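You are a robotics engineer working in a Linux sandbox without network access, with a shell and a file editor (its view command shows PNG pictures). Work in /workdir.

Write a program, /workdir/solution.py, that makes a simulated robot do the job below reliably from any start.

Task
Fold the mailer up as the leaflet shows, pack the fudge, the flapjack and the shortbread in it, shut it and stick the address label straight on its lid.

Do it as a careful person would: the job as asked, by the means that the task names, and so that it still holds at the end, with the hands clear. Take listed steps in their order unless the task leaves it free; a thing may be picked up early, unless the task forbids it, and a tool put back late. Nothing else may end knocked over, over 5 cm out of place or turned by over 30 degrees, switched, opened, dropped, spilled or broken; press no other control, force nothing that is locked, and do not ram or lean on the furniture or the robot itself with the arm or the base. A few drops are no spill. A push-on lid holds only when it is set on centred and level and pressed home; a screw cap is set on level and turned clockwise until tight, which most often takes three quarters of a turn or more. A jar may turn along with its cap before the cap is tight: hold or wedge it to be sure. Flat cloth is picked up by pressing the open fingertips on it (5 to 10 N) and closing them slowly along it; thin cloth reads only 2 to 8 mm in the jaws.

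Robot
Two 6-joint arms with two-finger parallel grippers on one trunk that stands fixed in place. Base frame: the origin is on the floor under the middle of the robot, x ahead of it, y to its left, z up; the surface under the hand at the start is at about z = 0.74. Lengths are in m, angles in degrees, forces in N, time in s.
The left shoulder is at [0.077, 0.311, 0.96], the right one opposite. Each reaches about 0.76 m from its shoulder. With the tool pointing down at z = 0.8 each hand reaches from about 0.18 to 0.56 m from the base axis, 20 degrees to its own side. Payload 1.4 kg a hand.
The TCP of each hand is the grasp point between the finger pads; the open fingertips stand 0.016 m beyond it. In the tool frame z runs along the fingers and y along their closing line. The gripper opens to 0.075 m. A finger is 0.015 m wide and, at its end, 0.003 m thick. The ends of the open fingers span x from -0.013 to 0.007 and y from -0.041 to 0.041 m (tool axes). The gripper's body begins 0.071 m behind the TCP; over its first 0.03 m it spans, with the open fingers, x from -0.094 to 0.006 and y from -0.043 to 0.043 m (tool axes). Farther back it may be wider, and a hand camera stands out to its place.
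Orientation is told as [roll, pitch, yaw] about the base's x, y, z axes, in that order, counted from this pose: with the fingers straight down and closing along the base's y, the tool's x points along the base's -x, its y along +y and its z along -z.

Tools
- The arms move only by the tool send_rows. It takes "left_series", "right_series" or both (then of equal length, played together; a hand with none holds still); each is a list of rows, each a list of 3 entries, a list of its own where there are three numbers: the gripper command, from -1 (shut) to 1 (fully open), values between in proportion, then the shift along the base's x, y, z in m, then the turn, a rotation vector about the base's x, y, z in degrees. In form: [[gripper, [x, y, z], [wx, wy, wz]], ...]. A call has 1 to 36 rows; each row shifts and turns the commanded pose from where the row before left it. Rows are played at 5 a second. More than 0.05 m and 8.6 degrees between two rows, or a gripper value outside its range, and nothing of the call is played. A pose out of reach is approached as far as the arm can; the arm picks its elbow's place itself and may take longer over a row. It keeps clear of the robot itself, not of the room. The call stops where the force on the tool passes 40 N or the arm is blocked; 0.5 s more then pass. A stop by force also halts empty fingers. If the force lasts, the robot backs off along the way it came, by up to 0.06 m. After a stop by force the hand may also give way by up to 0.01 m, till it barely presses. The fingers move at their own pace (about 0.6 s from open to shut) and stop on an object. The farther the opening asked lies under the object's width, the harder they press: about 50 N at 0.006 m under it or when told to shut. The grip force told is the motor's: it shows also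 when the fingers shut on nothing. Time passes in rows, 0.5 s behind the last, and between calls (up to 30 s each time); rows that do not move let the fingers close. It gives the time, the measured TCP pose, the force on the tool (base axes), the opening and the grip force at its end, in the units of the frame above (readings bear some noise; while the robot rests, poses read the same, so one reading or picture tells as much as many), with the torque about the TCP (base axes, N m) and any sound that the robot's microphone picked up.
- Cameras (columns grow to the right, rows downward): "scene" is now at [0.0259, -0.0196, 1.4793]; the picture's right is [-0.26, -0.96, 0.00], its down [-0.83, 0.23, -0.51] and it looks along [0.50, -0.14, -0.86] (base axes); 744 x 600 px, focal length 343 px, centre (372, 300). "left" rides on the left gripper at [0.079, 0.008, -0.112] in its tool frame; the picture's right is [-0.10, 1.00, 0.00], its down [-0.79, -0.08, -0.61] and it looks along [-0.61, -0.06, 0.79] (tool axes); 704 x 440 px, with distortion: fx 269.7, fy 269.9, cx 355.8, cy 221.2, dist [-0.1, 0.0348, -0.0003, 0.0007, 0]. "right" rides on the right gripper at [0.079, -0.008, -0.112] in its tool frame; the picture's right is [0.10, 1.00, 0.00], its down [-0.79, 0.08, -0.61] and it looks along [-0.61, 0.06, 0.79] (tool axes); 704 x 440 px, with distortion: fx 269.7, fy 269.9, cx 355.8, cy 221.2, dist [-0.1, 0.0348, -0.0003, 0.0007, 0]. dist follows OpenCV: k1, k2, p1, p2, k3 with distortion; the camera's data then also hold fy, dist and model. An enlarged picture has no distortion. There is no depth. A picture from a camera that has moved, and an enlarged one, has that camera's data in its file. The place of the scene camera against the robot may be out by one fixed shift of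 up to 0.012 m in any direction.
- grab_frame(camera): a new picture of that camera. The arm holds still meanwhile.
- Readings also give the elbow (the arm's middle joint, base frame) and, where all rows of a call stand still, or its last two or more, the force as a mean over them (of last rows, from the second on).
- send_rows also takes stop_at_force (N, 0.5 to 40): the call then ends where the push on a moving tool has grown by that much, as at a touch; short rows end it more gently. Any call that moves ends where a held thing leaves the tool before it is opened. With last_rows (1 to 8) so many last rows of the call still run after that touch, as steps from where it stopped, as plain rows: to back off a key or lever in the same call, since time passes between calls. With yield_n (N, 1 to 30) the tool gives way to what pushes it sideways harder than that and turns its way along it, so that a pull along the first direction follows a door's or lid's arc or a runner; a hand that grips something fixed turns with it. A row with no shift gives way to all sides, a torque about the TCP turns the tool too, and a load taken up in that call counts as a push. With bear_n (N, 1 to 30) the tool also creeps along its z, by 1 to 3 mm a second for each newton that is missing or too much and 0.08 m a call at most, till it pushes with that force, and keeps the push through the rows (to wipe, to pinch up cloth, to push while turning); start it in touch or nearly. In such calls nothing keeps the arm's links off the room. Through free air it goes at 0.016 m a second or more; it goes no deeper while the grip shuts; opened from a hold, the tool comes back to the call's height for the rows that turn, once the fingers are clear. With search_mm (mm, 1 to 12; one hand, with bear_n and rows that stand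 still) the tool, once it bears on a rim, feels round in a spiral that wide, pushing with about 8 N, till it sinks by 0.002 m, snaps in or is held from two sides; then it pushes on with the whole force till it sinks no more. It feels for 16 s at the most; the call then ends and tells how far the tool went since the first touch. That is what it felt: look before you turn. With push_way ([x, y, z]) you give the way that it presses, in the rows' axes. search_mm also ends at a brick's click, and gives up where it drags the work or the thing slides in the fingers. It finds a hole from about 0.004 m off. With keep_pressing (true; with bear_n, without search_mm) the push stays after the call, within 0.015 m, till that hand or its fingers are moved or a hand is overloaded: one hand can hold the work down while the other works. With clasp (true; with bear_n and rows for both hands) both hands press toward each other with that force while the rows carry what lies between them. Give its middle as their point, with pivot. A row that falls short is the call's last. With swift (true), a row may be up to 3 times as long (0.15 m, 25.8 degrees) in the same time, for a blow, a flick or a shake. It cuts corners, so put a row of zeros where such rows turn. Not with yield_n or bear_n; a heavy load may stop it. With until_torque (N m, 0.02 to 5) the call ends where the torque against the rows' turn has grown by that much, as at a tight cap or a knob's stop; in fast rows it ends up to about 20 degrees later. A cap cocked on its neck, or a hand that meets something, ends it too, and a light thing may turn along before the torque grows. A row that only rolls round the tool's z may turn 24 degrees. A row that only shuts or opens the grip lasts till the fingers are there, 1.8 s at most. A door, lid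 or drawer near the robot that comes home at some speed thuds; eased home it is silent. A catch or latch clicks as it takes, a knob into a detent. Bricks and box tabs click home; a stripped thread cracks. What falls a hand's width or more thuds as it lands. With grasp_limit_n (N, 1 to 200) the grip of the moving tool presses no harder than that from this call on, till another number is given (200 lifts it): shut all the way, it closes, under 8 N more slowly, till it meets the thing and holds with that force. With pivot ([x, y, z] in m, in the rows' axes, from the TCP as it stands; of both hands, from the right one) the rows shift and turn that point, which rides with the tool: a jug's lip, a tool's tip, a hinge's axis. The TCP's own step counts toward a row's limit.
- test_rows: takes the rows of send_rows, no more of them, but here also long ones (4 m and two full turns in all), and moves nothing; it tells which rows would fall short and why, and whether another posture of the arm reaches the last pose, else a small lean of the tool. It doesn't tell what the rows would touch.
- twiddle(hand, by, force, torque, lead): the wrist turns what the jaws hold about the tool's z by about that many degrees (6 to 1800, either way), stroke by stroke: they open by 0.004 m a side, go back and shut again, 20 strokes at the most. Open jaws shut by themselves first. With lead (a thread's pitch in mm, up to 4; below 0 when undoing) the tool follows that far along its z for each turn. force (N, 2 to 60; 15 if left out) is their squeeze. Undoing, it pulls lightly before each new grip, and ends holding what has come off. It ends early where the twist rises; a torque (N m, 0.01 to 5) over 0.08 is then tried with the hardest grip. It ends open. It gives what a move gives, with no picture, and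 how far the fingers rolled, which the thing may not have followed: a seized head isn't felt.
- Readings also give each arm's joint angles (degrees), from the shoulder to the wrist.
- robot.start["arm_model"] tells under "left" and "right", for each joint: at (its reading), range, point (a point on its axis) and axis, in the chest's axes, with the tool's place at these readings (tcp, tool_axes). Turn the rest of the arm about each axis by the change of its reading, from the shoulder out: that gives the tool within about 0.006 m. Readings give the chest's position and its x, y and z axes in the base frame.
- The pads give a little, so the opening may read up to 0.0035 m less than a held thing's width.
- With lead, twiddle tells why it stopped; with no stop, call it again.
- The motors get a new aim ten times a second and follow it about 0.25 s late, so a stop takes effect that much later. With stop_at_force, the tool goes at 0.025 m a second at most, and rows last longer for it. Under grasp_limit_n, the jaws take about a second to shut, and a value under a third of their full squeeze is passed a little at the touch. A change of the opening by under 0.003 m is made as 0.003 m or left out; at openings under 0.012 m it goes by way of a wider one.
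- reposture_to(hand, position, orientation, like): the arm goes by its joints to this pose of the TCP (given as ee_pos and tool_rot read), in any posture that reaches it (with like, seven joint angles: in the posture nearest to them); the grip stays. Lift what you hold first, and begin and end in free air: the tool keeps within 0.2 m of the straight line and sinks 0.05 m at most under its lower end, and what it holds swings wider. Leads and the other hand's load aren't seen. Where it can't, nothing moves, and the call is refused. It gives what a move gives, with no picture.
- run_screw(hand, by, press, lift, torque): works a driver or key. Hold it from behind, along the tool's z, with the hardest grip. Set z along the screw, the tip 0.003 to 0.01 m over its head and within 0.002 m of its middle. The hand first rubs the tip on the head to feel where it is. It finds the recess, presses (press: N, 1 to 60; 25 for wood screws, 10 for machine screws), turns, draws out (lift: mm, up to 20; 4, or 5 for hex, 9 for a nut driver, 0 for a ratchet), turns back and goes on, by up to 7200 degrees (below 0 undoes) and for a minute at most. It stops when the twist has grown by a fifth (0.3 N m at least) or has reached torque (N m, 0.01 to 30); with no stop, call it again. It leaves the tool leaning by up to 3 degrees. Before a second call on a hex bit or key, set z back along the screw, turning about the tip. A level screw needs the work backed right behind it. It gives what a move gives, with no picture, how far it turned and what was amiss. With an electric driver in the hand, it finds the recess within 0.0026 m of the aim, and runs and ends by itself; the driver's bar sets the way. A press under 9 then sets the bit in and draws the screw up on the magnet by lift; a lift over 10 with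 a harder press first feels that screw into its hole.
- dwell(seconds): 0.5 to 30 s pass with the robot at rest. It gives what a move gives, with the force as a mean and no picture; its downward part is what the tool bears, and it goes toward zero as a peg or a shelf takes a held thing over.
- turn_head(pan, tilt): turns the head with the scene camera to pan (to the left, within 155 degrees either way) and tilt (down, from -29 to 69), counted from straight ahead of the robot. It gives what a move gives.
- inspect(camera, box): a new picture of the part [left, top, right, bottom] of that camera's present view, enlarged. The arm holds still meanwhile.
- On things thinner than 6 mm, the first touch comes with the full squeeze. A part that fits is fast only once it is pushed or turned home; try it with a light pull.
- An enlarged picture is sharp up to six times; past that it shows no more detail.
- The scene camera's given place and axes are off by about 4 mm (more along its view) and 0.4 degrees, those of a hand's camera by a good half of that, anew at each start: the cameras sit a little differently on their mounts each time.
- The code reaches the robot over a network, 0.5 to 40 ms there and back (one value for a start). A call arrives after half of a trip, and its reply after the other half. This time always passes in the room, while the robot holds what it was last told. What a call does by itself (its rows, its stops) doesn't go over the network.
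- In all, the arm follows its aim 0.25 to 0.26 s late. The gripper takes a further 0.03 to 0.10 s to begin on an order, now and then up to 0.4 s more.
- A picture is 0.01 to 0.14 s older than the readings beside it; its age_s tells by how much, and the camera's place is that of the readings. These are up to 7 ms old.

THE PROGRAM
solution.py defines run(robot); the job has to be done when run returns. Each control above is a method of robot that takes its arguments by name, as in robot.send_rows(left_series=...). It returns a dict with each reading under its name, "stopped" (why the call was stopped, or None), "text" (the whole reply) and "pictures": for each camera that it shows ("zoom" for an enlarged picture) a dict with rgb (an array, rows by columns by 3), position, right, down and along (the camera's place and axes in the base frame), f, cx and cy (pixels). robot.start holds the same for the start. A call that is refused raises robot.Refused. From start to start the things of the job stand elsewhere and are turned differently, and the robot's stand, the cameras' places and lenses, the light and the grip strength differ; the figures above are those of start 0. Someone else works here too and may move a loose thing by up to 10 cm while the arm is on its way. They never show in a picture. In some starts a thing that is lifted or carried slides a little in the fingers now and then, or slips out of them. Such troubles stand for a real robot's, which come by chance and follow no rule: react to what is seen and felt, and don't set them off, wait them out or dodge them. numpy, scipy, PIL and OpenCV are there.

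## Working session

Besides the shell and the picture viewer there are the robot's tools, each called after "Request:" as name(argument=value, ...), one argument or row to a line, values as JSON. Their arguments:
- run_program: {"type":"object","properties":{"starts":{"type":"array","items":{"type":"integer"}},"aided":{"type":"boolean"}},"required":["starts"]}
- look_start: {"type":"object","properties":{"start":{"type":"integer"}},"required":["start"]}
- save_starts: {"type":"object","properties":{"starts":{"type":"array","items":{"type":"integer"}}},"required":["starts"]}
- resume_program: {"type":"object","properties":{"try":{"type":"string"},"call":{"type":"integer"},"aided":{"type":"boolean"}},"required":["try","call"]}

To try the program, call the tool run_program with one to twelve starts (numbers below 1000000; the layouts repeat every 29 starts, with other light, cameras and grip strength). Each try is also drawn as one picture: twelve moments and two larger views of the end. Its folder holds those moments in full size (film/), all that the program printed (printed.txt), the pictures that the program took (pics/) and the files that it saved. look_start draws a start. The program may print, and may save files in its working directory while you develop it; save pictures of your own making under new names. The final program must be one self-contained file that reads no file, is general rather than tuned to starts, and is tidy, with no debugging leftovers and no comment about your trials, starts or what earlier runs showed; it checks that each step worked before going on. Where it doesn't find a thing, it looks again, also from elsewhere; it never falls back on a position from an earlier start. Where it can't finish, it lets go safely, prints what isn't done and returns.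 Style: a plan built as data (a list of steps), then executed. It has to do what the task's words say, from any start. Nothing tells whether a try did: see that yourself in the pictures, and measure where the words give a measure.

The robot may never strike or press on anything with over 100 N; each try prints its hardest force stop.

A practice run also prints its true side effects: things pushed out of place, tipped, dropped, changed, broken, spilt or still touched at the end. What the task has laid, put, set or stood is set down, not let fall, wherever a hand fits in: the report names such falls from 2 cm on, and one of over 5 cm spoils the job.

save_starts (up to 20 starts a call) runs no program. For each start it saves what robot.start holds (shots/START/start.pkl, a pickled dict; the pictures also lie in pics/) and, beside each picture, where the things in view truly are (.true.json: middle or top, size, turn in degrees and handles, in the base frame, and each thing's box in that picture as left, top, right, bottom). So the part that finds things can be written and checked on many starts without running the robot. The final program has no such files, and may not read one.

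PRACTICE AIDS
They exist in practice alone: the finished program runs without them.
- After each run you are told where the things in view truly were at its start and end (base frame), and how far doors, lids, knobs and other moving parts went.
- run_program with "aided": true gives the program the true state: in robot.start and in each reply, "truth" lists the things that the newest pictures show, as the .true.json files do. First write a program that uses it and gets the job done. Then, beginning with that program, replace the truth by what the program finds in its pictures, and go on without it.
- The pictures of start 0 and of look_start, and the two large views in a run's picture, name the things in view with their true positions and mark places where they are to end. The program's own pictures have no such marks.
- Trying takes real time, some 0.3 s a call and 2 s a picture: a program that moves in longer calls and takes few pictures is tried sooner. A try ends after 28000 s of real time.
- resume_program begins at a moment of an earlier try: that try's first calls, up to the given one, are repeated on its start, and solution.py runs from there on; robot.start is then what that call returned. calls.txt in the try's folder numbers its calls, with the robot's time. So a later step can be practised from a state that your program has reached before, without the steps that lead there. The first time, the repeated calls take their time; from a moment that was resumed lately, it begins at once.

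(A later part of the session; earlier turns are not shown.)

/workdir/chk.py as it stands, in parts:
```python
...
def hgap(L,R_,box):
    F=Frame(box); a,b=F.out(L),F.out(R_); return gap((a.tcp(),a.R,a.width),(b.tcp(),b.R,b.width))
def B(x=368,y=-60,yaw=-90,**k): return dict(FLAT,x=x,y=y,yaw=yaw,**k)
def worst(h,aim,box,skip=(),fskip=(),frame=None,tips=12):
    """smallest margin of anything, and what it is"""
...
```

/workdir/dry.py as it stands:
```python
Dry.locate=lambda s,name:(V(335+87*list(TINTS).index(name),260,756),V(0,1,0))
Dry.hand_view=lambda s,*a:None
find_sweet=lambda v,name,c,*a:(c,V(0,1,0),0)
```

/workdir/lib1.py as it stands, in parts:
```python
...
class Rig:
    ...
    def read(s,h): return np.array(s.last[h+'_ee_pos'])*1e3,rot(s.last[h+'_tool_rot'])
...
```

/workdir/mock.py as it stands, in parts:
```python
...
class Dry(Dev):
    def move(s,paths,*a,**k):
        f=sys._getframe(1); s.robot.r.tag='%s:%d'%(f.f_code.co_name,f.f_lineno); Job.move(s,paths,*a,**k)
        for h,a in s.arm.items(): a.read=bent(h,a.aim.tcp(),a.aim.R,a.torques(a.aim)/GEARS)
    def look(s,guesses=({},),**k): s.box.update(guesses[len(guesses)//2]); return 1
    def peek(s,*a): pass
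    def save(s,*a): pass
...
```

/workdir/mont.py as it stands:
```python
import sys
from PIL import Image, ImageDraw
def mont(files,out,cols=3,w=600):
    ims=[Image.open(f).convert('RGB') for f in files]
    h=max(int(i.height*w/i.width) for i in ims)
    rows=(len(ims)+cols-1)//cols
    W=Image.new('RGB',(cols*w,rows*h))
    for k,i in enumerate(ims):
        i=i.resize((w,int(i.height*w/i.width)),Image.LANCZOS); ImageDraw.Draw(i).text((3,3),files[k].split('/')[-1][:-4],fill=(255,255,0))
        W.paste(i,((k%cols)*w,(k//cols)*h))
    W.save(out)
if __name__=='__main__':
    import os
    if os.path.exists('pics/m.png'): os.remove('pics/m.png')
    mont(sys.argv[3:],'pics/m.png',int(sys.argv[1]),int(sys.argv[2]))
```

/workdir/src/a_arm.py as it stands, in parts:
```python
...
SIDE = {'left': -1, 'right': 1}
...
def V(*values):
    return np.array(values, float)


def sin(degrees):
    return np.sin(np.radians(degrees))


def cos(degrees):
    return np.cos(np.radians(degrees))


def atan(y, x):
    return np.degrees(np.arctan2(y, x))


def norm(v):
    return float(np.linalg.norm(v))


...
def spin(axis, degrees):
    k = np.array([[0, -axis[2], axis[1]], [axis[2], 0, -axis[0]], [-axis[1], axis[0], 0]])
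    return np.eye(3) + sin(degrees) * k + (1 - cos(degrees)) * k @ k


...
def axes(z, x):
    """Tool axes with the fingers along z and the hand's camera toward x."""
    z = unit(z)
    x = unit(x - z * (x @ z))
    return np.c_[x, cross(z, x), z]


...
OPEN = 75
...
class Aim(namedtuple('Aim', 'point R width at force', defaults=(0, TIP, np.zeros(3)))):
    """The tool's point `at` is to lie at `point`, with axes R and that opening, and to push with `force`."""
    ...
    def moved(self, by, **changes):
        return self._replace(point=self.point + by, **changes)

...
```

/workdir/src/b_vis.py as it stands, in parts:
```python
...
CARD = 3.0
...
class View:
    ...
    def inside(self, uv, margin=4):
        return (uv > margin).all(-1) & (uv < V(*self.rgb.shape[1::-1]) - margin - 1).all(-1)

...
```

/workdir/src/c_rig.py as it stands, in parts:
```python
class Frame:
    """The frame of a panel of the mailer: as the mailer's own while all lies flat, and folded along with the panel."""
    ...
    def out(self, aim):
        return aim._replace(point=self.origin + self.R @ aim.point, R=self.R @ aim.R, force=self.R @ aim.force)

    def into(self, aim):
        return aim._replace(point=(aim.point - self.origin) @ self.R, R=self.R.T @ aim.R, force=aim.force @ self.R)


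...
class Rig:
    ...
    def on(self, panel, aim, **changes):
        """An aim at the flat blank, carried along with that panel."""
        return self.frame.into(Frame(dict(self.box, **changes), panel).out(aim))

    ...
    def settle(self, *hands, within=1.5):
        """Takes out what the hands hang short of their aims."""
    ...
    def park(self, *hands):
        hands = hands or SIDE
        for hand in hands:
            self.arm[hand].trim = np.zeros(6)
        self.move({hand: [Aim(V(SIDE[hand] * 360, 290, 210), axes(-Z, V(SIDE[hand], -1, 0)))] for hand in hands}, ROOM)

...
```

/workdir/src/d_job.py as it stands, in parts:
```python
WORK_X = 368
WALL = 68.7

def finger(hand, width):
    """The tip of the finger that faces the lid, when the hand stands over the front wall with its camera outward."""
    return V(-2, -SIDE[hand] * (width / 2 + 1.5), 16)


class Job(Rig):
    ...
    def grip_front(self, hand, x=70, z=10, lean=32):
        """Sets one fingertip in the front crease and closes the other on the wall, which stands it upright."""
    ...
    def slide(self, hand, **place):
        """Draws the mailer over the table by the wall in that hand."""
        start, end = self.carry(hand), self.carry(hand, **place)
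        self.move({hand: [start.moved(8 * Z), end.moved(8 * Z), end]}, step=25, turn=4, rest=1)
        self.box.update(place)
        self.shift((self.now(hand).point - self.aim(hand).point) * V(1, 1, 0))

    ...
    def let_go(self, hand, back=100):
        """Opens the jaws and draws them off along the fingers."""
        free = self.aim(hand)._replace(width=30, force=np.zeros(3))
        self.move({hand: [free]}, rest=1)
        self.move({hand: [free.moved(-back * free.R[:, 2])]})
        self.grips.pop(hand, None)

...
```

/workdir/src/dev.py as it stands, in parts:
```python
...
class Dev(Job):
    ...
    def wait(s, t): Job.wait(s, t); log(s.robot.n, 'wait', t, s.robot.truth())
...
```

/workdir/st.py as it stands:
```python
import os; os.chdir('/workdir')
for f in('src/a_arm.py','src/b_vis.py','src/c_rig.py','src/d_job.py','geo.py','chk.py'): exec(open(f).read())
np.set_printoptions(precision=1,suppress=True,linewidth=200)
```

View /workdir/pics/leaf.png

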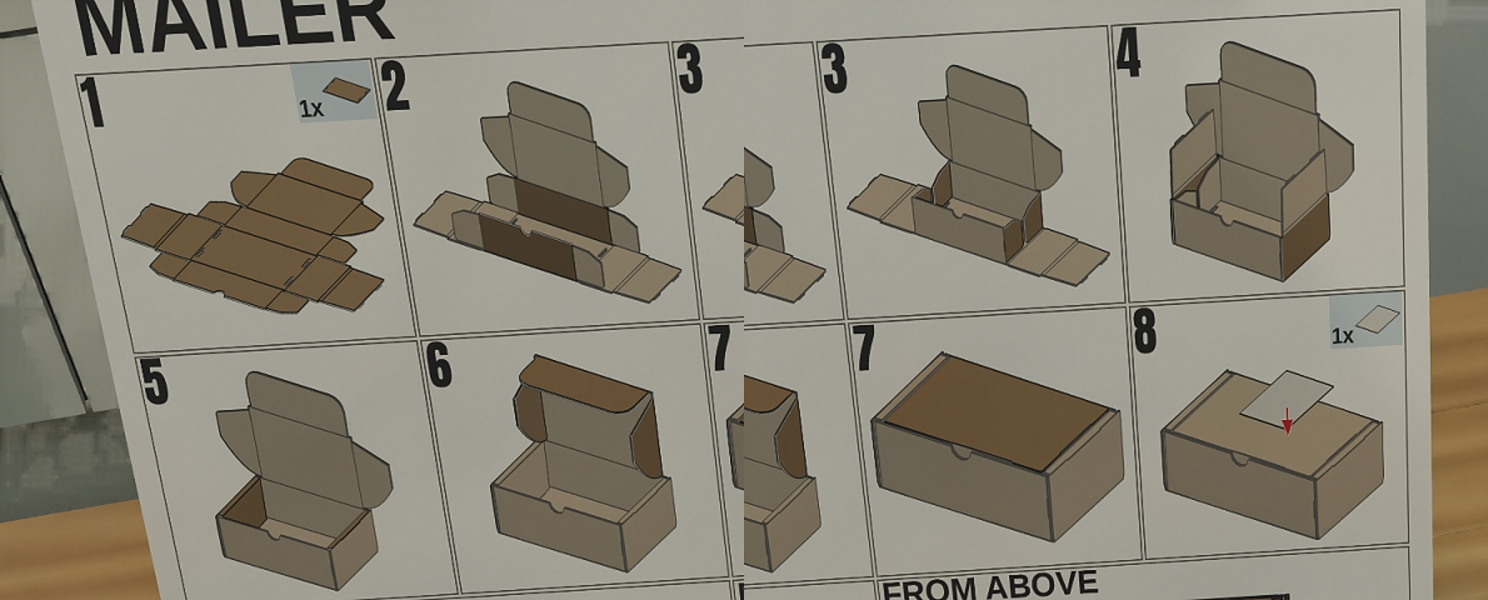

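View /workdir/runs/048_start11/pics/305_zoom.png

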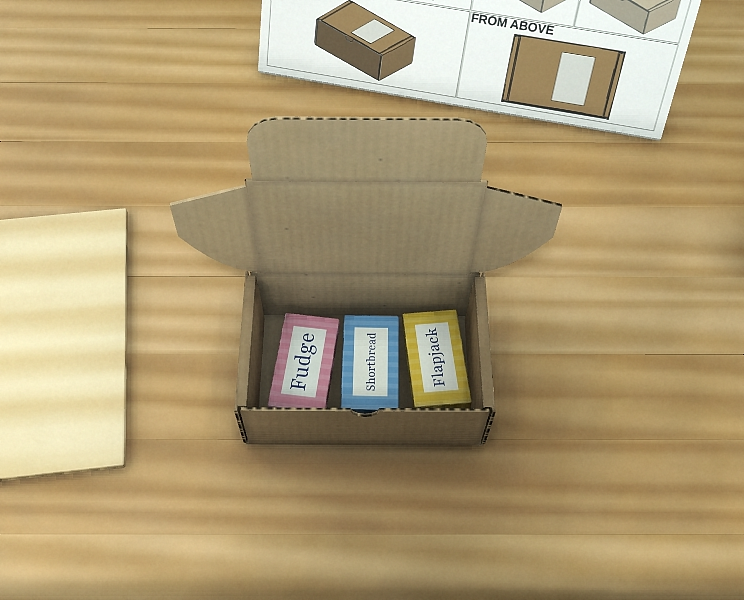

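```bash
cd /workdir
cat > t7.py <<'E'
exec(open('st.py').read())
DONE={k+s:90 for k in('outer','top','inner','fear','bear') for s in'LR'}
for sl,gu,gv in((15,70,38),(25,70,38),(35,70,38),(45,70,38)):
  for x0 in(380,420):
    for y0 in(-100,0):
      o=[]
      for top in (70,80,90,98):
        w=[]
        for wg,wd,bk in((15,30,70),(15,30,0),(45,3,0),(top,3,0),(45,20,60)):
            b=B(x=x0,y=y0,back=88,front=90,lid=2,flap=68,wingL=wg,wingR=wg,**DONE); F=Frame(b); A={}
            for h,s in SIDE.items():
                n='wing'+'LR'[s>0]
                a=F.into(Frame(b,n).out(Aim(V(s*(86.8+gv),131+gu,1.5),axes(V(-s*cos(sl),-sin(sl),0),-Y),wd))); A[h]=a=a.moved(-bk*a.R[:,2])
                m=worst(h,a,b,fskip=(n,)); w.append((m[0],h[0],wg,m[1]))
            w.append((hgap(A['left'],A['right'],b)-10,'-',wg,'gap'))
        w.sort(); o.append('%3.0f %s %d %-12s'%w[0])
      print(sl,x0,y0,*o)
E
python3 t7.py
```

```text
15 380 -100 -12 r 15 J6           -12 r 15 J6           -12 r 15 J6           -17 - 98 gap         
15 380 0  12 l 45 J3            12 l 45 J3            12 l 45 J3           -20 - 98 gap         
15 420 -100  -1 r 15 J6            -1 r 15 J6            -1 r 15 J6            -7 - 98 gap         
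15 420 0  20 l 15 J5            20 l 15 J5            19 l 90 flap:f-1 d55  -9 - 98 gap         
25 380 -100  17 r 15 J6            13 l 80 flap:f-1 d55   7 l 90 flap:f-1 d55 -23 - 98 gap         
25 380 0  21 l 70 flap:f-1 d55  13 l 80 flap:f-1 d55   7 l 90 flap:f-1 d55 -31 - 98 gap         
25 420 -100  21 l 70 flap:f-1 d55  13 l 80 flap:f-1 d55   7 l 90 flap:f-1 d55 -15 - 98 gap         
25 420 0  21 l 70 flap:f-1 d55  13 l 80 flap:f-1 d55   7 l 90 flap:f-1 d55 -20 - 98 gap         
35 380 -100  11 l 70 flap:f-1 d55   5 r 80 flap:f+1 d55   0 l 90 flap:f-1 d55 -21 - 98 gap         
35 380 0  11 l 70 flap:f-1 d55   5 r 80 flap:f+1 d55   0 l 90 flap:f-1 d55 -31 - 98 gap         
35 420 -100  11 l 70 flap:f-1 d55   5 r 80 flap:f+1 d55   0 l 90 flap:f-1 d55 -14 - 98 gap         
35 420 0  11 l 70 flap:f-1 d55   5 r 80 flap:f+1 d55   0 l 90 flap:f-1 d55 -21 - 98 gap         
45 380 -100   4 l 70 flap:f-1 d55   2 r 80 flap:f+1 d55   1 l 90 flap:f-1 d55 -15 - 98 gap         
45 380 0   4 l 70 flap:f-1 d55   2 r 80 flap:f+1 d55   1 l 90 flap:f-1 d55 -25 - 98 gap         
45 420 -100   4 l 70 flap:f-1 d55   2 r 80 flap:f+1 d55   1 l 90 flap:f-1 d55  -9 - 98 gap         
45 420 0   4 l 70 flap:f-1 d55   2 r 80 flap:f+1 d55   1 l 90 flap:f-1 d55 -16 - 98 gap         
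```

```bash
cd /workdir; cat >> src/d_job.py <<'E'

    # ------------------------------------------------------------ shutting
    def fold_flap(self, hand):
        """Takes the tuck flap by its faces and tips it forward, then pushes it past square with the upper finger."""
        s = SIDE[hand]
        upright = 90 - self.box['back']

        def hold(angle, tilt, width, force=0, r=38):
            spot = self.on('flap', Aim(V(s * 22, FLAP + r, 0), np.eye(3)), lid=upright, flap=angle).point
            return Aim(spot, spin(X, tilt) @ spin(Y, s * 25) @ axes(-Z, s * X), width, finger(hand, width), force * V(0, .1 * (angle > 100), -1))

        astride = hold(0, 20, 50)._replace(point=self.on('flap', Aim(V(s * 22, FLAP + 38, -16), np.eye(3))).point)
        self.move({hand: [astride.moved(V(s * 70, -50, 70)), astride.moved(-45 * astride.R[:, 2])]})
        self.move({hand: [astride, hold(10, 20, 30), hold(20, 20, 0)]}, step=15, rest=2, grasp_limit_n=200)
        self.peek()
        self.move({hand: [hold(40, 40, 0, 4), hold(60, 60, 0, 7), hold(72, 72, 0, 8)]}, turn=5, rest=1)
        self.peek()
        self.move({hand: [hold(80, 70, 20, 8), hold(90, 65, 40, 8), hold(110, 62, 45, 9), hold(128, 62, 45, 10)]}, step=8, rest=1)
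        self.wait(5)
        self.peek()
        self.move({hand: [hold(110, 62, 45, 5), hold(90, 62, 45, 2), hold(65, 62, 45), hold(50, 62, 45)]}, step=12)
        free = self.aim(hand)
        self.move({hand: [free.moved(-60 * free.R[:, 2]), free.moved(V(s * 120, -50, 50))]})
        self.box.update(lid=upright, flap=68.)

    def crease_wings(self):
        """Turns both wings in at once, so that the mailer itself is not turned."""
        def hold(hand, angle, width, back=0):
            s = SIDE[hand]
            wing = 'wing' + 'LR'[s > 0]
            aim = self.on(wing, Aim(V(s * 125, LID + 70, CARD / 2), axes(V(-s * cos(25), -sin(25), 0), -Y), width), **{wing: angle})
            return aim.moved(-back * aim.R[:, 2])

        def both(*steps):
            return {hand: [hold(hand, *step) for step in steps] for hand in SIDE}

        self.move(both((10, 44, 90), (10, 44, 50)))
        self.move(both((10, 44), (10, 0)), step=15, rest=2, grasp_limit_n=200)
        self.peek()
        self.move(both(*[(angle, 0) for angle in (25, 45, 65, 88)]), turn=5, rest=1)
        self.wait(5)
        self.peek()
        self.move(both((70, 0), (52, 0), (52, 24), (52, 24), (52, 24, 60)), step=20)
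        self.box.update(wingL=48., wingR=48.)

    def tuck_wings(self):
        """Squeezes the wings square between the fingertips, and leads the lid down by them till they are inside."""
        def push(hand, angle, lid, force=0, off=0):
            s = SIDE[hand]
            wing = 'wing' + 'LR'[s > 0]
            face = self.on(wing, Aim(V(s * 127, LID + 72, -off - 2), np.eye(3), force=force * Z), **{wing: angle, 'lid': lid})
            return face._replace(R=spin(Z, -s * 20) @ axes(V(-s * cos(30), 0, -sin(30)), -Z))

        def both(*steps):
            return {hand: [push(hand, *step) for step in steps] for hand in SIDE}

        lid, first = self.box['lid'], min(self.box['wingL'], self.box['wingR'])
        self.move({hand: [aim.moved(SIDE[hand] * 45 * X), aim] for hand, (aim,) in both((first, lid, 0, 16)).items()})
        self.settle(*SIDE)
        self.move(both((first, lid), (65, 2, 3), (80, 2, 4.5), (100, 2, 6)), step=6, rest=1)
        self.peek()
        self.move(both((100, 15, 6), (100, 30, 6)), step=6, rest=1)
        self.peek()
        self.move(both((98, 48, 5)), step=6, rest=1)
        self.peek()
        self.move({hand: [aim, aim.moved(V(SIDE[hand] * 70, 0, 40))] for hand, (aim,) in both((90, 46, 0, 12)).items()})
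        self.box.update(wingL=89., wingR=89., lid=44.)

    def tuck_flap(self, hand):
        """Pinches lid and flap together from above, and lowers the flap's edge behind the front wall."""
        s = SIDE[hand]

        def roof(lid, flap, force=0, r=42):
            front, back = (self.on(panel, Aim(V(s * 15, FLAP + reach, 0), np.eye(3)), lid=lid, flap=flap).point for panel, reach in (('flap', r), ('lid', -r)))
            R = spin(X, atan(*(back - front)[:0:-1])) @ spin(Y, s * 15) @ axes(-Z, s * X)
            return Aim((front + back) / 2, R, min(norm(back - front), OPEN), force=force * R[:, 2])

        lid, flap = self.box['lid'], self.box['flap']
        above = roof(lid, flap)._replace(width=OPEN)
        self.move({hand: [above.moved(V(s * 60, 0, 90)), above.moved(45 * Z), above.moved(14 * Z)]})
        self.settle(hand)
        self.move({hand: [above, roof(lid + 1, flap + 6, 3)]}, step=6, rest=1, grasp_limit_n=200)
        self.peek()
        self.move({hand: [roof(lid + 2, angle, 4) for angle in np.linspace(flap + 10, 120, 8)]}, rest=1)
        self.peek()
        self.move({hand: [roof(58, 120, 5), roof(67, 118, 5)]}, step=6, rest=1)
        self.peek()
        self.move({hand: [roof(67, 100, 3), roof(67, 85, 0), roof(67, 85).moved(50 * Z)]}, step=12)
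        self.box.update(lid=64., flap=100.)

    def press_lid(self, hand):
        s = SIDE[hand]

        def press(lid, force=0):
            return self.on('lid', Aim(V(s * 10, FLAP - 22, 0), np.eye(3), force=force * Z), lid=lid)._replace(R=spin(X, 10) @ spin(Y, s * 15) @ axes(-Z, s * X))

        lid = self.box['lid']
        self.move({hand: [press(lid - 22), press(lid - 8)]})
        self.move({hand: [press(angle, 4 + (angle - lid) / 5) for angle in np.linspace(lid, 92, 7)]}, step=8, rest=1)
        self.peek()
        self.wait(10)
        self.move({hand: [press(88), press(70), press(70).moved(V(s * 60, 0, 50))]})
        self.box.update(lid=90., flap=90.)
E
sed -i 's/^WALL = 68.7/WALL = 68.7\nLID, FLAP = 131, 249.4/' src/d_job.py
cat > e.py <<'E'
GRIP=12
def main(g):
    g.park()
    g.look(back=2,lid=8,flap=5)
    g.fold_flap('right'); g.park('right')
    g.look(lid=8,flap=12)
    g.save('flap')
    g.crease_wings()
    g.look(lid=8,flap=5,wingL=10,wingR=10)
    g.save('creased')
    g.tuck_wings(); g.park()
    g.look(lid=8,flap=8)
    g.save('wings')
    g.tuck_flap('right'); g.park('right')
    g.look(lid=8,flap=8)
    g.save('tucked')
    g.press_lid('right'); g.park('right')
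    g.look(lid=8)
    g.save('shut')
E
./mk 048 pack2; python3 mock.py -100 -50
```

```text
resume 048_start11 259
y0 -100.0 70s
   crease_wings:1037 {'r j4': 1, 'r j6': 0}
   tuck_flap:1080 {'r j4': 2}
y0 -50.0 71s
   tuck_flap:1080 {'r j4': 3}
y0 None 72s
   tuck_flap:1080 {'r j4': 2}
```

Request:
resume_program(
  try="048_start11",
  call=259,
  aided=true,
)

```text
start 11: the program ran to its end; ended at 508 s after 55 calls; force stops 0; side effects: none; picture: runs/049_start11/film.png
truly, at the start (base frame, m): mailer middle [0.342, -0.106, 0.741], turned -85.0 degrees; fudge middle [0.335, 0.254, 0.756], turned -86.0 degrees; mailer inside top [0.346, -0.106, 0.743], turned -85.0 degrees; flapjack middle [0.422, 0.264, 0.756], turned -83.0 degrees; shortbread middle [0.508, 0.275, 0.756], turned -80.0 degrees; address label middle [0.362, -0.491, 0.815], turned -59.0 degrees; orange t-shirt middle [0.321, 0.461, 0.751], its own corners (two of the hem, then the upper outer ends) [[0.44, 0.485, 0.753], [0.438, 0.42, 0.749], [0.352, 0.391, 0.749], [0.353, 0.534, 0.751]], the middle of its top edge [0.446, 0.464, 0.748], 27% lying open; mailer front wall middle [0.246, -0.114, 0.741], turned to 0.0 degrees (shut 90.0, open 0.0); mailer right front ear middle [0.257, -0.236, 0.741], turned to -0.0 degrees (shut 90.0, open 0.0); mailer right outer wall middle [0.352, -0.239, 0.741], turned to 0.0 degrees (shut 90.0, open 0.0); mailer right wall top middle [0.355, -0.277, 0.741], turned to 0.0 degrees (shut 90.0, open 0.0); mailer back wall middle [0.438, -0.099, 0.741], turned to -0.0 degrees (shut 90.0, open 0.0); mailer right back ear middle [0.446, -0.221, 0.741], turned to 0.0 degrees (shut 90.0, open 0.0); mailer right inner wall middle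 [0.358, -0.314, 0.741], turned to 0.0 degrees (shut 90.0, open 0.0); mailer left front ear middle [0.237, 0.008, 0.741], turned to -0.0 degrees (shut 90.0, open 0.0); mailer left outer wall middle [0.331, 0.026, 0.741], turned to 0.0 degrees (shut 90.0, open 0.0)
truly, at the end (base frame, m): mailer middle [0.402, -0.027, 0.741], turned -90.0 degrees; fudge middle [0.404, 0.024, 0.751], turned -6.0 degrees; mailer inside top [0.406, -0.027, 0.743], turned -90.0 degrees; flapjack middle [0.412, -0.089, 0.751], turned 5.0 degrees; shortbread middle [0.407, -0.033, 0.751], turned -1.0 degrees; address label middle [0.362, -0.491, 0.815], turned -59.0 degrees; orange t-shirt middle [0.321, 0.461, 0.751], its own corners (two of the hem, then the upper outer ends) [[0.44, 0.485, 0.753], [0.438, 0.42, 0.749], [0.352, 0.391, 0.749], [0.353, 0.534, 0.751]], the middle of its top edge [0.446, 0.464, 0.748], 27% lying open; label feeder middle [0.394, -0.471, 0.777], turned -59.0 degrees; home bakes board middle [0.422, 0.264, 0.744], turned -83.0 degrees; mailer right lid wing middle [0.442, -0.13, 0.871], turned to 53.1 degrees (shut 90.0, open 0.0); mailer right wall top middle [0.402, -0.122, 0.81], turned to 92.2 degrees (shut 90.0, open 0.0); mailer right outer wall middle [0.402, -0.126, 0.776], turned to 89.6 degrees (shut 90.0, open 0.0); mailer right inner wall middle [0.402, -0.119, 0.776], turned to 87.2 degrees (shut 90.0, open 0.0); mailer left lid wing middle [0.442, 0.075, 0.871], turned to 52.6 degrees (shut 90.0, open 0.0); mailer left wall top middle [0.402, 0.068, 0.811], turned to 89.9 degrees (shut 90.0, open 0.0); mailer tuck flap middle [0.432, -0.027, 0.94], turned to 69.9 degrees (shut 90.0, open 0.0)
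truly, parts that move: mailer front wall turns from 90 (shut) to 0 (open) degrees: 0 at the start, 0 to 91.1 on the way, 91.1 at the end; mailer right front ear turns from 90 (shut) to 0 (open) degrees: -0 at the start, -0 to -0 on the way, -0 at the end; mailer right outer wall turns from 90 (shut) to 0 (open) degrees: 0 at the start, 0 to 89.6 on the way, 89.6 at the end; mailer right wall top turns from 90 (shut) to 0 (open) degrees: 0 at the start, 0 to 92.8 on the way, 92.2 at the end; mailer back wall turns from 90 (shut) to 0 (open) degrees: -0 at the start, -0 to 90.5 on the way, 90.2 at the end; mailer right back ear turns from 90 (shut) to 0 (open) degrees: 0 at the start, 0 to 0 on the way, 0 at the end; mailer right inner wall turns from 90 (shut) to 0 (open) degrees: 0 at the start, 0 to 87.2 on the way, 87.2 at the end; mailer left front ear turns from 90 (shut) to 0 (open) degrees: -0 at the start, -0 to 89.6 on the way, 89.6 at the end
```

```bash
cd /workdir; ./lg 200 230 | sed -E 's/(fud|fla|sho)\([^)]*\) ?//g'
```

```text
/workdir/runs/049_start11
261 zoom M(382 -6 0|-90 t0) 
 fit (374.6 -11.2|-90.6) lid=-2 q0.72 
262 416s fold_flap:1013 r [2.1 -3.7 -2.4][-0.2 0.5 0.1] F[4 -8 -5] w49.7/0 M(382 -6 0|-90 t0) 
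263 418s fold_flap:1014 r [1.4 -6. -5.1][-1.5 0.1 0.3] F[2 -3 1] w2.1/53 M(388 -8 1|-90 t0) flap=10 lid=7 
264 zoom M(388 -8 1|-90 t0) flap=10 lid=7 
265 421s fold_flap:1016 r [-0.5 -0.8 0.5][0.3 1.2 0.2] F[2 -1 6] w2.1/53 M(389 -7 0|-90 t0) flap=66 lid=6 
266 zoom M(389 -7 0|-90 t0) flap=66 lid=6 
267 424s fold_flap:1018 r [8.6 -14.8 -40.3][-6.2 -4.5 1.5] F[-1 0 2] w44.7/0 M(389 -7 0|-90 t0) flap=72 
268 wait 5 M(389 -7 0|-90 t0) flap=70 
269 zoom M(389 -7 0|-90 t0) flap=70 
270 431s fold_flap:1021 r [0. -2.3 -5.7][-0.6 -0.2 0.1] F[-1 0 -3] w44.7/0 M(389 -7 0|-90 t0) flap=58 
271 432s fold_flap:1023 r [-4.1 -0.1 1.2][0.3 0.3 0.3] F[-7 2 1] w44.7/0 M(389 -7 0|-90 t0) flap=56 
273 zoom M(389 -7 0|-90 t0) 
 fit (381.4 -12.0|-90.2) flap=54 q0.73 
== saved flap at call 273 436s
274 439s crease_wings:1037 l [3.2 -0.1 -1.8][-0.4 0.1 -0.9] F[-3 4 1] w43.7/0 r [-1.4 0.2 1.1][0. 0.5 -0. ] F[2 3 0] w43.9/0 M(389 -7 0|-90 t0) flap=56 back~90
275 442s crease_wings:1038 l [4.1 1.7 -1.4][-0.2 -0.1 -0.5] F[-1 0 1] w2.1/53 r [-1.5 -0.4 3. ][0.3 0.6 0.1] F[1 0 0] w2.1/53 M(389 -7 1|-90 t0) wingL=9 wingR=10 flap=56 back~9
276 zoom M(389 -7 1|-90 t0) wingL=9 wingR=10 back~90
277 446s crease_wings:1040 l [-1.1 2.7 0.2][0.4 -0.5 -0.3] F[-5 -1 2] w2.1/52 r [-0.2 1. 3.6][1.1 0.4 -0.3] F[2 -1 0] w2.1/53 M(389 -8 1|-89 t0) wingL=86 wingR=89 flap=56 back~
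278 wait 5 M(389 -8 0|-89 t0) wingL=87 wingR=89 flap=56 back~90
279 zoom M(389 -8 0|-89 t0) wingL=87 wingR=89 flap=56 back~90
280 455s crease_wings:1043 l [5.9 0.9 -2.1][-0.5 -0.6 -0.7] F[0 4 -5] w24.2/0 r [-1.6 0.5 0.9][0.1 0.6 -0. ] F[-4 6 -2] w24.2/0 M(390 -10 0|-89 t0) wingL=49 wingR=50 flap=56 
281 zoom M(390 -10 0|-89 t0) wingL=49 wingR=50 flap=56 back~90
 fit (382.5 -14.3|-89.1) flap=55 wingR=51 wingL=49 q0.75 
== saved creased at call 281 455s
282 457s tuck_wings:1058 l [3.1 0. -0.6][-0.6 0. -0.8] F[-1 1 4] w0.0/41 r [-1. 0.5 1.6][0.4 0.3 0.2] F[3 3 2] w0.0/41 M(390 -10 0|-89 t0) wingL=49 wingR=50 flap=56 back~90
283 458s settle:585 l [1.1 0.3 -1.8][-0.4 -0.2 -0.3] F[1 7 0] w0.0/41 r [0. -0.6 0.3][0.1 0.3 0.1] F[0 -1 0] w0.0/41 M(390 -10 0|-89 t0) wingL=49 wingR=50 flap=56 back~90
284 459s settle:585 l [0.4 -0.6 -2.7][-0.3 0.2 0. ] F[1 2 0] w0.0/41 M(390 -10 0|-89 t0) wingL=49 wingR=50 flap=56 back~90
285 460s settle:585 l [-0. -0.5 -1.6][-0.3 0.3 0.1] F[1 1 -1] w0.0/41 M(390 -10 0|-89 t0) wingL=49 wingR=50 flap=56 back~90
286 463s tuck_wings:1060 l [14.1 -3.1 12.2][1.1 -2.6 -3. ] F[-1 -1 0] w0.0/41 r [-16.6 -8.4 6.8][-0.2 2.7 3.4] F[1 -1 0] w0.0/40 M(401 -27 0|-91 t0) wingL=59 wingR=54 flap=56
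287 zoom M(401 -27 0|-91 t0) wingL=57 wingR=54 flap=56 back~89
288 465s tuck_wings:1062 l [17.3 -0.9 19. ][1.8 -3.4 -3.7] F[-2 0 4] w0.0/41 r [-16.4 -1.5 15.7][1.6 3.4 3.8] F[0 1 2] w0.0/41 M(401 -27 0|-91 t0) wingL=53 wingR=54 back~89
289 zoom M(401 -27 0|-91 t0) wingL=53 wingR=54 back~89
290 467s tuck_wings:1064 l [15.4 -0.3 16.1][1.7 -3. -3.2] F[0 0 1] w0.0/41 r [-15.1 -2.7 13. ][0.8 3.2 3.4] F[0 0 1] w0.0/41 M(401 -27 0|-91 t0) wingL=53 wingR=54 
291 zoom M(401 -27 0|-91 t0) wingL=53 wingR=54 
292 468s tuck_wings:1066 l [1.8 -1.9 -1.7][-0.3 0.3 0.2] F[3 -1 -3] w0.0/41 r [-0.7 -1.7 -2.7][-0.8 -0.2 0.1] F[-3 -1 -4] w0.0/41 M(401 -27 0|-91 t0) wingR=54 wingL=53 
294 zoom M(401 -27 0|-91 t0) wingR=54 wingL=53 
 fit (392.9 -31.3|-90.6) lid=51 flap=60 wingR=89 wingL=89 q0.63 flap~5.7
== saved wings at call 294 471s
295 474s tuck_flap:1080 r [3.5 -3.5 5.9][-0.1 0.1 -0.3] F[0 1 5] w74.9/0 M(401 -27 5|-91 t4) flap=103 lid=-4 wingR=53 wingL=53 
296 475s settle:585 r [2.3 -2.8 -1.5][-0.8 -0.5 -0.2] F[2 -2 1] w74.9/0 M(401 -27 6|-90 t5) flap=110 lid=-4 wingR=53 wingL=53
297 476s settle:585 r [-0.2 -1.2 -0.5][-0.3 -0.2 -0.2] F[-2 4 0] w74.9/0 M(402 -27 7|-90 t6) flap=108 lid=-4 wingR=53 wingL=53
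298 477s settle:585 r [-1.6 1.2 -1. ][0.1 0.2 -0.1] F[0 0 1] w74.9/0 M(402 -27 7|-90 t7) flap=107 lid=-4 wingR=53 wingL=53
299 478s tuck_flap:1082 r [-3.4 -3.6 -8.6][-1.6 -0.1 0.5] F[-2 3 1] w71.8/0 M(402 -27 4|-90 t3) flap=123 lid=-3 wingR=53 
300 zoom M(402 -27 4|-90 t3) flap=123 lid=-3 wingR=53 
301 481s tuck_flap:1084 r [-5.1 1.9 -9.2][-1. 0.6 0.7] F[-2 2 -1] w45.0/0 M(403 -27 0|-90 t0) flap=70 wingR=53 
302 zoom M(403 -27 0|-90 t0) flap=70 wingR=53 
303 482s tuck_flap:1086 r [-6.4 3.8 -5.9][-0.5 0.9 0.9] F[-2 3 0] w45.0/0 M(403 -27 0|-90 t0) wingR=53 
304 zoom M(403 -27 0|-90 t0) wingR=53 
305 485s tuck_flap:1088 r [-5.2 4.6 -3.2][0.7 0.2 0.6] F[0 0 -1] w63.7/0 M(402 -27 0|-90 t0) flap=70 wingR=53 wingL=53 
307 zoom M(402 -27 0|-90 t0) wingR=53 wingL=53 
 fit (393.6 -31.8|-90.1) lid=51 flap=85 wingR=89 wingL=89 q0.62 flap~1.9
== saved tucked at call 307 487s
308 490s press_lid:1098 r [0.3 1.4 -0.7][-0.8 -0.2 -0. ] F[-4 4 1] w0.0/39 M(402 -27 0|-90 t0) flap=70 lid=-2 wingR=53 wingL=53 
309 494s press_lid:1099 r [14.6 -22.1 -0.8][-4.8 -3. -0.4] F[0 -1 18] w0.0/40 M(402 -27 0|-90 t0) wingR=53 flap=70
310 zoom M(402 -27 0|-90 t0) wingR=53 
311 wait 10 M(402 -27 0|-90 t0) wingR=53 
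312 506s press_lid:1102 r [-0. 0.7 -1.9][0.2 0.1 -0.2] F[-3 3 -2] w0.0/40 M(402 -27 0|-90 t0) wingR=53 flap=70 wingL=53 
314 zoom M(402 -27 0|-90 t0) wingR=53 wingL=53 flap=70
 fit (393.7 -32.1|-90.5) lid=98 flap=90 wingR=89 wingL=89 q0.64 
== saved shut at call 314 508s
308_zoom 310_zoom 313_zoom 315_zoom 318_zoom 323_zoom 326_zoom 329_zoom 332_zoom 338_zoom 340_zoom 342_zoom 345_zoom 351_zoom 354_zoom 356_zoom 359_zoom 362_zoom 367_zoom 
```

```bash
cd /workdir; P=runs/049_start11/pics; python3 mont.py 3 480 $P/310_zoom.png $P/313_zoom.png $P/315_zoom.png $P/329_zoom.png $P/332_zoom.png $P/338_zoom.png
```

```text
(no output)
```

View /workdir/pics/m.png

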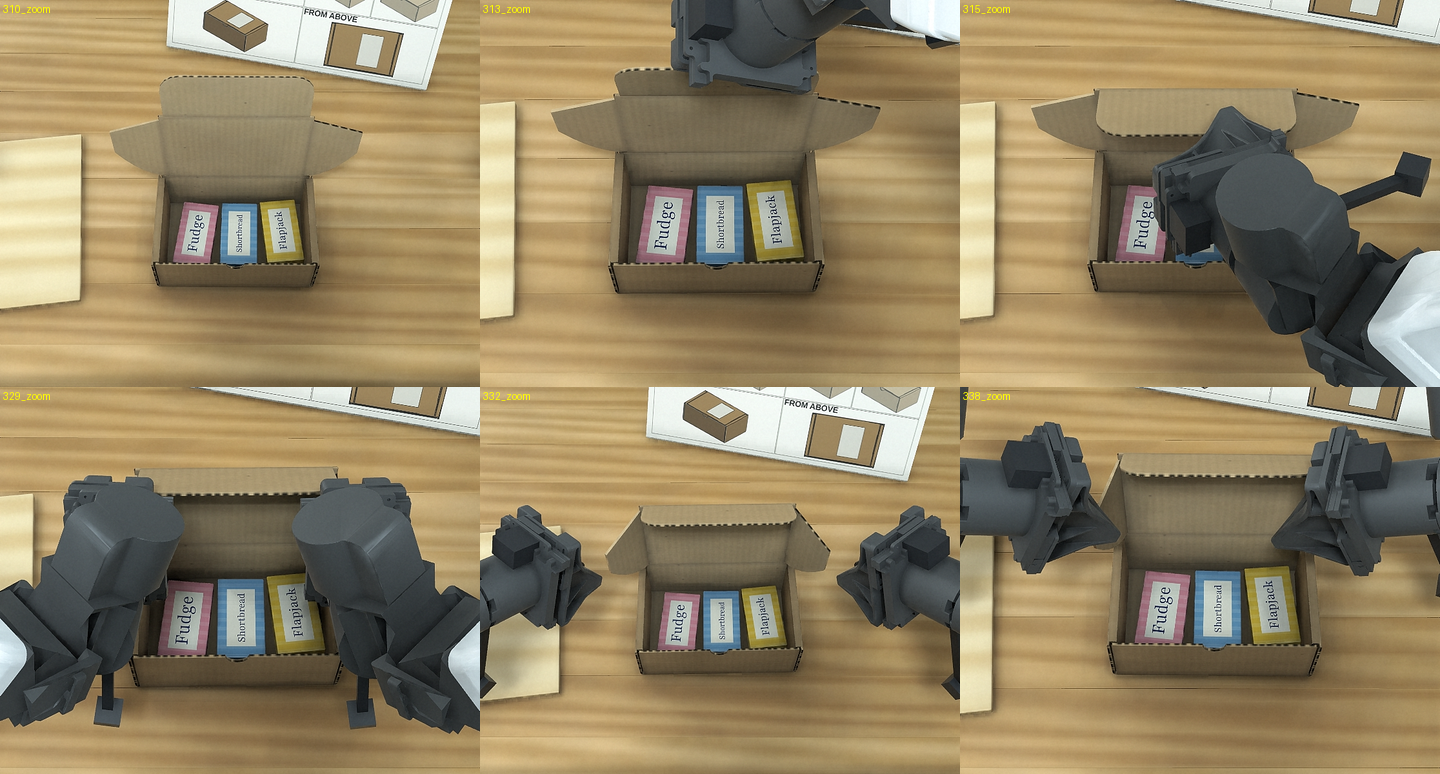

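```bash
cd /workdir; cat > t7.py <<'E'
exec(open('st.py').read())
DONE={k+s:90 for k in('outer','top','inner','fear','bear') for s in'LR'}
for sl,gu,gv in((10,74,40),(18,74,40),(25,74,40)):
  for x0 in(380,420,460):
    for y0 in(-100,0):
      o=[]
      for lam,wg,wd,bk in((2,10,44,50),(2,93,3,0),(22,93,3,0),(42,93,3,0),(42,90,14,50)):
            w=[]
            b=B(x=x0,y=y0,back=88,front=90,lid=lam,flap=68,wingL=wg,wingR=wg,**DONE); F=Frame(b); A={}
            for h,s in SIDE.items():
                n='wing'+'LR'[s>0]
                a=F.into(Frame(b,n).out(Aim(V(s*(86.8+gv),131+gu,1.5),axes(V(-s*cos(sl),-sin(sl),0),-Y),wd))); A[h]=a=a.moved(-bk*a.R[:,2])
                m=worst(h,a,b,fskip=(n,)); w.append((m[0],h[0],m[1][:11]))
            w.sort(); o.append('%3.0f %s %-11s'%w[0]+'g%3.0f |'%min(99,hgap(A['left'],A['right'],b)))
      print(sl,x0,y0,*o)
E
python3 t7.py
```

```text
10 380 -100 -39 r J6         g 99 |  12 r J3         g 46 | -102 r J4         g 16 | -146 r J4         g-26 | -162 r J4         g-41 |
10 380 0  11 l J5         g 99 |  25 l flap:f-1 d5g 45 | -74 l J4         g 22 | -129 l J4         g-38 | -144 l J4         g-54 |
10 420 -100 -31 r J6         g 99 |  20 r J4         g 54 | -82 r J4         g 46 | -129 r J4         g -0 | -145 r J4         g -8 |
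10 420 0  11 l J5         g 99 |  25 l flap:f-1 d5g 53 | -60 l J4         g 52 | -114 l J4         g -7 | -129 l J4         g-27 |
10 460 -100 -23 r J6         g 99 |  25 l flap:f-1 d5g 59 | -65 r J4         g 70 | -114 r J4         g 21 | -130 r J4         g 17 |
10 460 0  12 l J5         g 99 |  25 l flap:f-1 d5g 58 | -47 l J4         g 70 | -100 l J4         g 24 | -114 l J4         g  4 |
18 380 -100  -8 r J6         g 99 |  16 l flap:f-1 d5g 31 | -70 r J4         g 39 | -138 r J4         g-22 | -159 r J4         g-41 |
18 380 0  23 r J5         g 99 |  16 l flap:f-1 d5g 28 | -36 l J4         g 67 | -118 l J4         g-33 | -138 l J4         g-54 |
18 420 -100   0 r J6         g 99 |  16 l flap:f-1 d5g 40 | -52 r J4         g 58 | -120 r J4         g  4 | -141 r J4         g -8 |
18 420 0  24 l J5         g 99 |  16 l flap:f-1 d5g 38 | -27 l J4         g 78 | -102 l J4         g -2 | -120 l J4         g-28 |
18 460 -100   6 r J4         g 99 |  16 l flap:f-1 d5g 46 | -37 r J4         g 67 | -103 r J4         g 30 | -124 r J4         g 14 |
18 460 0  24 l J5         g 99 |  16 l flap:f-1 d5g 45 | -18 r J4         g 78 | -87 l J4         g 30 | -105 l J4         g  3 |
25 380 -100  11 r J6         g 99 |   9 l flap:f-1 d5g 24 | -31 r J4         g 47 | -127 r J4         g-13 | -153 r J4         g-32 |
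25 380 0  35 l J5         g 99 |   9 l flap:f-1 d5g 19 |   3 l J4         g 60 | -102 l J4         g-21 | -126 l J4         g-48 |
25 420 -100  17 r J6         g 99 |   9 l flap:f-1 d5g 32 | -19 r J4         g 62 | -108 r J4         g 15 | -133 r J4         g -4 |
25 420 0  35 l J5         g 99 |   9 l flap:f-1 d5g 29 |   6 l J4         g 66 | -86 l J4         g 11 | -106 l J4         g-20 |
25 460 -100  17 r J4         g 99 |   9 l flap:f-1 d5g 39 |  -9 r J4         g 71 | -90 r J4         g 44 | -114 r J4         g 18 |
25 460 0  35 l J5         g 99 |   9 l flap:f-1 d5g 37 |   9 l flap:f-1 d5g 70 | -72 l J4         g 43 | -90 l J4         g 12 |
```

```bash
cd /workdir; cat > t7.py <<'E'
exec(open('st.py').read())
DONE={k+s:90 for k in('outer','top','inner','fear','bear') for s in'LR'}
for sl,gu,gv in((32,74,43),(40,74,43),(40,60,43)):
  for x0 in(420,450,480):
    for y0 in(-80,0):
      o=[]
      for lam,wg,wd,bk in((2,10,44,0),(2,93,3,0),(24,93,3,0),(30,93,3,0),(30,90,12,40)):
            w=[]
            b=B(x=x0,y=y0,back=90,front=90,lid=lam,flap=68,wingL=wg,wingR=wg,**DONE); F=Frame(b); A={}
            for h,s in SIDE.items():
                n='wing'+'LR'[s>0]
                a=F.into(Frame(b,n).out(Aim(V(s*(86.8+gv),131+gu,1.5),axes(V(-s*cos(sl),-sin(sl),0),-Y),wd))); A[h]=a=a.moved(-bk*a.R[:,2])
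                m=worst(h,a,b,fskip=(n,)); w.append((m[0],h[0],m[1][:11]))
            w.sort(); o.append('%3.0f %s %-11s'%w[0]+'g%3.0f |'%min(99,hgap(A['left'],A['right'],b)))
      print(sl,gu,x0,y0,*o)
E
python3 t7.py
```

```text
32 74 420 -80  44 r J5         g 99 |   6 l flap:f-1 d5g 27 |  -4 r J4         g 57 | -40 r J4         g 54 | -58 r J4         g 53 |
32 74 420 0  49 r J5         g 99 |   6 l flap:f-1 d5g 23 |   6 l flap:f-1 d5g 57 | -16 l J4         g 75 | -25 r J4         g 86 |
32 74 450 -80  44 r J5         g 99 |   6 l flap:f-1 d5g 32 |   1 r J4         g 62 | -30 r J4         g 64 | -46 r J4         g 68 |
32 74 450 0  49 l J5         g 99 |   6 l flap:f-1 d5g 30 |   6 l flap:f-1 d5g 61 | -11 l J4         g 77 | -20 r J4         g 92 |
32 74 480 -80  42 r reach      g 99 |   6 l flap:f-1 d5g 37 |   6 l flap:f-1 d5g 66 | -22 r J4         g 73 | -36 r J4         g 78 |
32 74 480 0  48 l J5         g 99 |   6 l flap:f-1 d5g 35 |   6 l flap:f-1 d5g 65 |  -5 l J4         g 79 | -15 r J4         g 92 |
40 74 420 -80  47 l flap:f-1 d4g 99 |   2 l flap:f-1 d5g 24 |   2 l flap:f-1 d5g 41 |  -0 r J4         g 53 |  -5 r J4         g 64 |
40 74 420 0  47 l flap:f-1 d4g 99 |   2 l flap:f-1 d5g 21 |   2 l flap:f-1 d5g 39 |   2 l flap:f-1 d5g 53 |  20 l flap:f-1 d3g 62 |
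40 74 450 -80  47 l flap:f-1 d4g 99 |   2 l flap:f-1 d5g 30 |   2 l flap:f-1 d5g 47 |   2 l flap:f-1 d5g 59 |  -1 r J4         g 71 |
40 74 450 0  47 l flap:f-1 d4g 99 |   2 l flap:f-1 d5g 27 |   2 l flap:f-1 d5g 46 |   2 l flap:f-1 d5g 58 |  20 l flap:f-1 d3g 70 |
40 74 480 -80  39 r reach      g 99 |   2 l flap:f-1 d5g 35 |   2 r flap:f+1 d5g 53 |   2 l flap:f-1 d5g 63 |   5 r J4         g 76 |
40 74 480 0  44 r reach      g 99 |   2 l flap:f-1 d5g 32 |   2 r flap:f+1 d5g 52 |   2 l flap:f-1 d5g 62 |  20 l flap:f-1 d3g 75 |
40 60 420 -80  47 l flap:f-1 d5g 99 |   0 l flap:f-1 d5g 24 |   0 l flap:f-1 d5g 42 |  -6 r J4         g 55 | -13 r J4         g 66 |
40 60 420 0  47 l flap:f-1 d5g 99 |   0 l flap:f-1 d5g 21 |   0 l flap:f-1 d5g 41 |   0 l flap:f-1 d5g 54 |  16 r J4         g 64 |
40 60 450 -80  47 l flap:f-1 d5g 99 |   0 l flap:f-1 d5g 30 |   0 l flap:f-1 d5g 48 |   0 l flap:f-1 d5g 60 |  -7 r J4         g 72 |
40 60 450 0  47 l flap:f-1 d5g 99 |   0 l flap:f-1 d5g 27 |   0 l flap:f-1 d5g 47 |   0 l flap:f-1 d5g 59 |  16 l J4         g 71 |
40 60 480 -80  41 r reach      g 99 |   0 l flap:f-1 d5g 35 |   0 l flap:f-1 d5g 53 |   0 l flap:f-1 d5g 64 |  -1 r J4         g 77 |
40 60 480 0  46 r reach      g 99 |   0 l flap:f-1 d5g 32 |   0 l flap:f-1 d5g 52 |   0 l flap:f-1 d5g 63 |  18 r J4         g 76 |
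```

```bash
cd /workdir
python3 - <<'E'
import re
s=open('src/d_job.py').read()
a=s.index('    def crease_wings'); b=s.index('    def tuck_flap')
s=s[:a]+'''    def tuck_wings(self):
        """Turns both wings in at once, so that the mailer itself is not turned, and leads the lid down by them till they are inside."""
        upright = 90 - self.box['back']

        def hold(hand, angle, lid=0, width=0, back=0):
            s = SIDE[hand]
            wing, slant = 'wing' + 'LR'[s > 0], 30 + max(lid - 24, 0)
            aim = Aim(V(s * 129, LID + 76, CARD / 2), axes(V(-s * cos(slant), -sin(slant), 0), -Y), width, force=angle / 40 * Z * (width == 0))
            aim = self.on(wing, aim, **{wing: angle, 'lid': upright + lid})
            return aim.moved(-back * aim.R[:, 2])

        def both(*steps):
            return {hand: [hold(hand, *step) for step in steps] for hand in SIDE}

        self.move(both((10, 0, 44, 90), (10, 0, 44, 50)))
        self.settle(*SIDE)
        self.move(both((10, 0, 44), (10,)), step=15, rest=2, grasp_limit_n=20)
        self.move(both((25,), (45,), (65,), (80,), (93,)), turn=5, rest=1)
        self.peek()
        self.move(both((93, 12), (92, 24)), step=6, turn=4, rest=1)
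        self.peek()
        self.move(both((91, 37)), step=6, rest=1)
        self.peek()
        self.wait(3)
        self.move(both((88, 35, 14), (88, 35, 14)), rest=1)
        self.peek()
        self.move(both((88, 35, 14, 32)), step=15)
        self.move({hand: [self.aim(hand).moved(V(s * 90, 10, 50), R=spin(Z, s * 50) @ spin(X, -25) @ self.aim(hand).R)] for hand, s in SIDE.items()})
        self.box.update(wingL=89., wingR=89., lid=32.)

'''+s[b:]
s=s.replace('''hold(80, 70, 20, 8), hold(90, 65, 40, 8), hold(110, 62, 45, 9), hold(128, 62, 45, 10)]}, step=8, rest=1)
        self.wait(5)''','''hold(80, 70, 20, 6), hold(90, 65, 40, 6)]}, step=8, rest=1)
        self.peek()
        self.move({hand: [hold(105, 62, 45, 6)]}, step=8, rest=1)
        self.peek()
        self.move({hand: [hold(115, 62, 45, 6)]}, step=8, rest=1)
        self.wait(3)''').replace("hold(110, 62, 45, 5), hold(90, 62, 45, 2)","hold(90, 62, 45, 2)")
s=s.replace("        self.move({hand: [astride, hold(10, 20, 30), hold(20, 20, 0)]}, step=15, rest=2, grasp_limit_n=200)\n        self.peek()\n","        self.move({hand: [astride, hold(10, 20, 30), hold(20, 20, 0)]}, step=15, rest=2, grasp_limit_n=200)\n")
s=s.replace('''        self.move({hand: [roof(lid + 2, angle, 4) for angle in np.linspace(flap + 10, 120, 8)]}, rest=1)
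        self.peek()
''','''        for angle in np.linspace(flap + 15, 120, 4):
            self.move({hand: [roof(lid + 2 + (angle - flap) / 6, angle, 4)]}, step=5, turn=3, rest=1)
            self.peek()
''')
open('src/d_job.py','w').write(s)
E
cat > e.py <<'E'
GRIP=12
def main(g):
    g.park()
    g.look(back=2,lid=8,flap=5)
    g.grip_front('right',50,40,40); g.slide('right',x=450,y=-20,yaw=-90); g.let_go('right'); g.park('right')
    g.look(lid=8,flap=5)
    g.save('far')
    g.fold_flap('right'); g.park('right')
    g.look(lid=8,flap=12)
    g.save('flap')
    g.tuck_wings(); g.park()
    g.look(lid=8,flap=8)
    g.save('wings')
    if g.robot.r.__class__.__name__!='Mock' and g.robot.T['mailer lid']['now']<20: return
    g.tuck_flap('right'); g.park('right')
    g.look(lid=8,flap=8)
    g.save('tucked')
    g.press_lid('right'); g.park('right')
    g.look(lid=8)
    g.save('shut')
E
./mk 048 pack2; python3 mock.py
```

```text
resume 048_start11 259
y0 None 83s
   settle:585 {'r reach': 8, 'r j4': -2}
   tuck_wings:1050 {'r j4': 1, 'l j4': 2}
   tuck_wings:1053 {'l j4': 1, 'r j4': 1}
   tuck_wings:1055 {'l j4': 0, 'r j4': 3}
   tuck_wings:1056 {'r j4': 0}
   tuck_flap:1070 {'r j4': -25, 'r reach': -7}
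   tuck_flap:1072 {'r reach': 10, 'r j4': 2}
   tuck_flap:1075 {'r reach': 9, 'r j4': 2}
```

```bash
cd /workdir; python3 - <<'E'
s=open('src/d_job.py').read()
a=s.index('    def press_lid')
s=s[:a]+'''    def press_lid(self, hand, to=92, seconds=10):
        s = SIDE[hand]

        def press(lid, force=0):
            return self.on('lid', Aim(V(s * 10, FLAP - 22, 0), np.eye(3), force=force * Z), lid=lid)._replace(R=spin(X, 5) @ spin(Y, s * 30) @ axes(-Z, s * X))

        lid = self.box['lid']
        self.move({hand: [press(lid - 15).moved(V(s * 70, -20, 50)), press(lid - 15).moved(25 * Z), press(lid - 10)]})
        self.move({hand: [press(angle, angle / 18 + 5 * (angle > 85)) for angle in np.linspace(lid, to, 7)]}, step=8, rest=1)
        self.peek()
        self.wait(seconds)
        self.move({hand: [press(to - 4), press(to - 18), press(to - 18).moved(V(s * 60, -20, 50))]})
        self.box.update(lid=min(to, 90.))
'''
open('src/d_job.py','w').write(s)
s=open('e.py').read()
s=s.replace("    g.tuck_flap('right')","    g.press_lid('right',48,2); g.park('right'); g.look(lid=8,flap=8); g.save('ajar')\n    g.tuck_flap('right')")
open('e.py','w').write(s)
E
./mk 048 pack2; python3 mock.py
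```

```text
resume 048_start11 259
y0 None 92s
   tuck_wings:1050 {'r j4': 1, 'l j4': 2}
   tuck_wings:1053 {'l j4': 1, 'r j4': 1}
   tuck_wings:1055 {'l j4': 0, 'r j4': 3}
   tuck_wings:1056 {'r j4': 0}
   tuck_flap:1070 {'r j4': 1}
```

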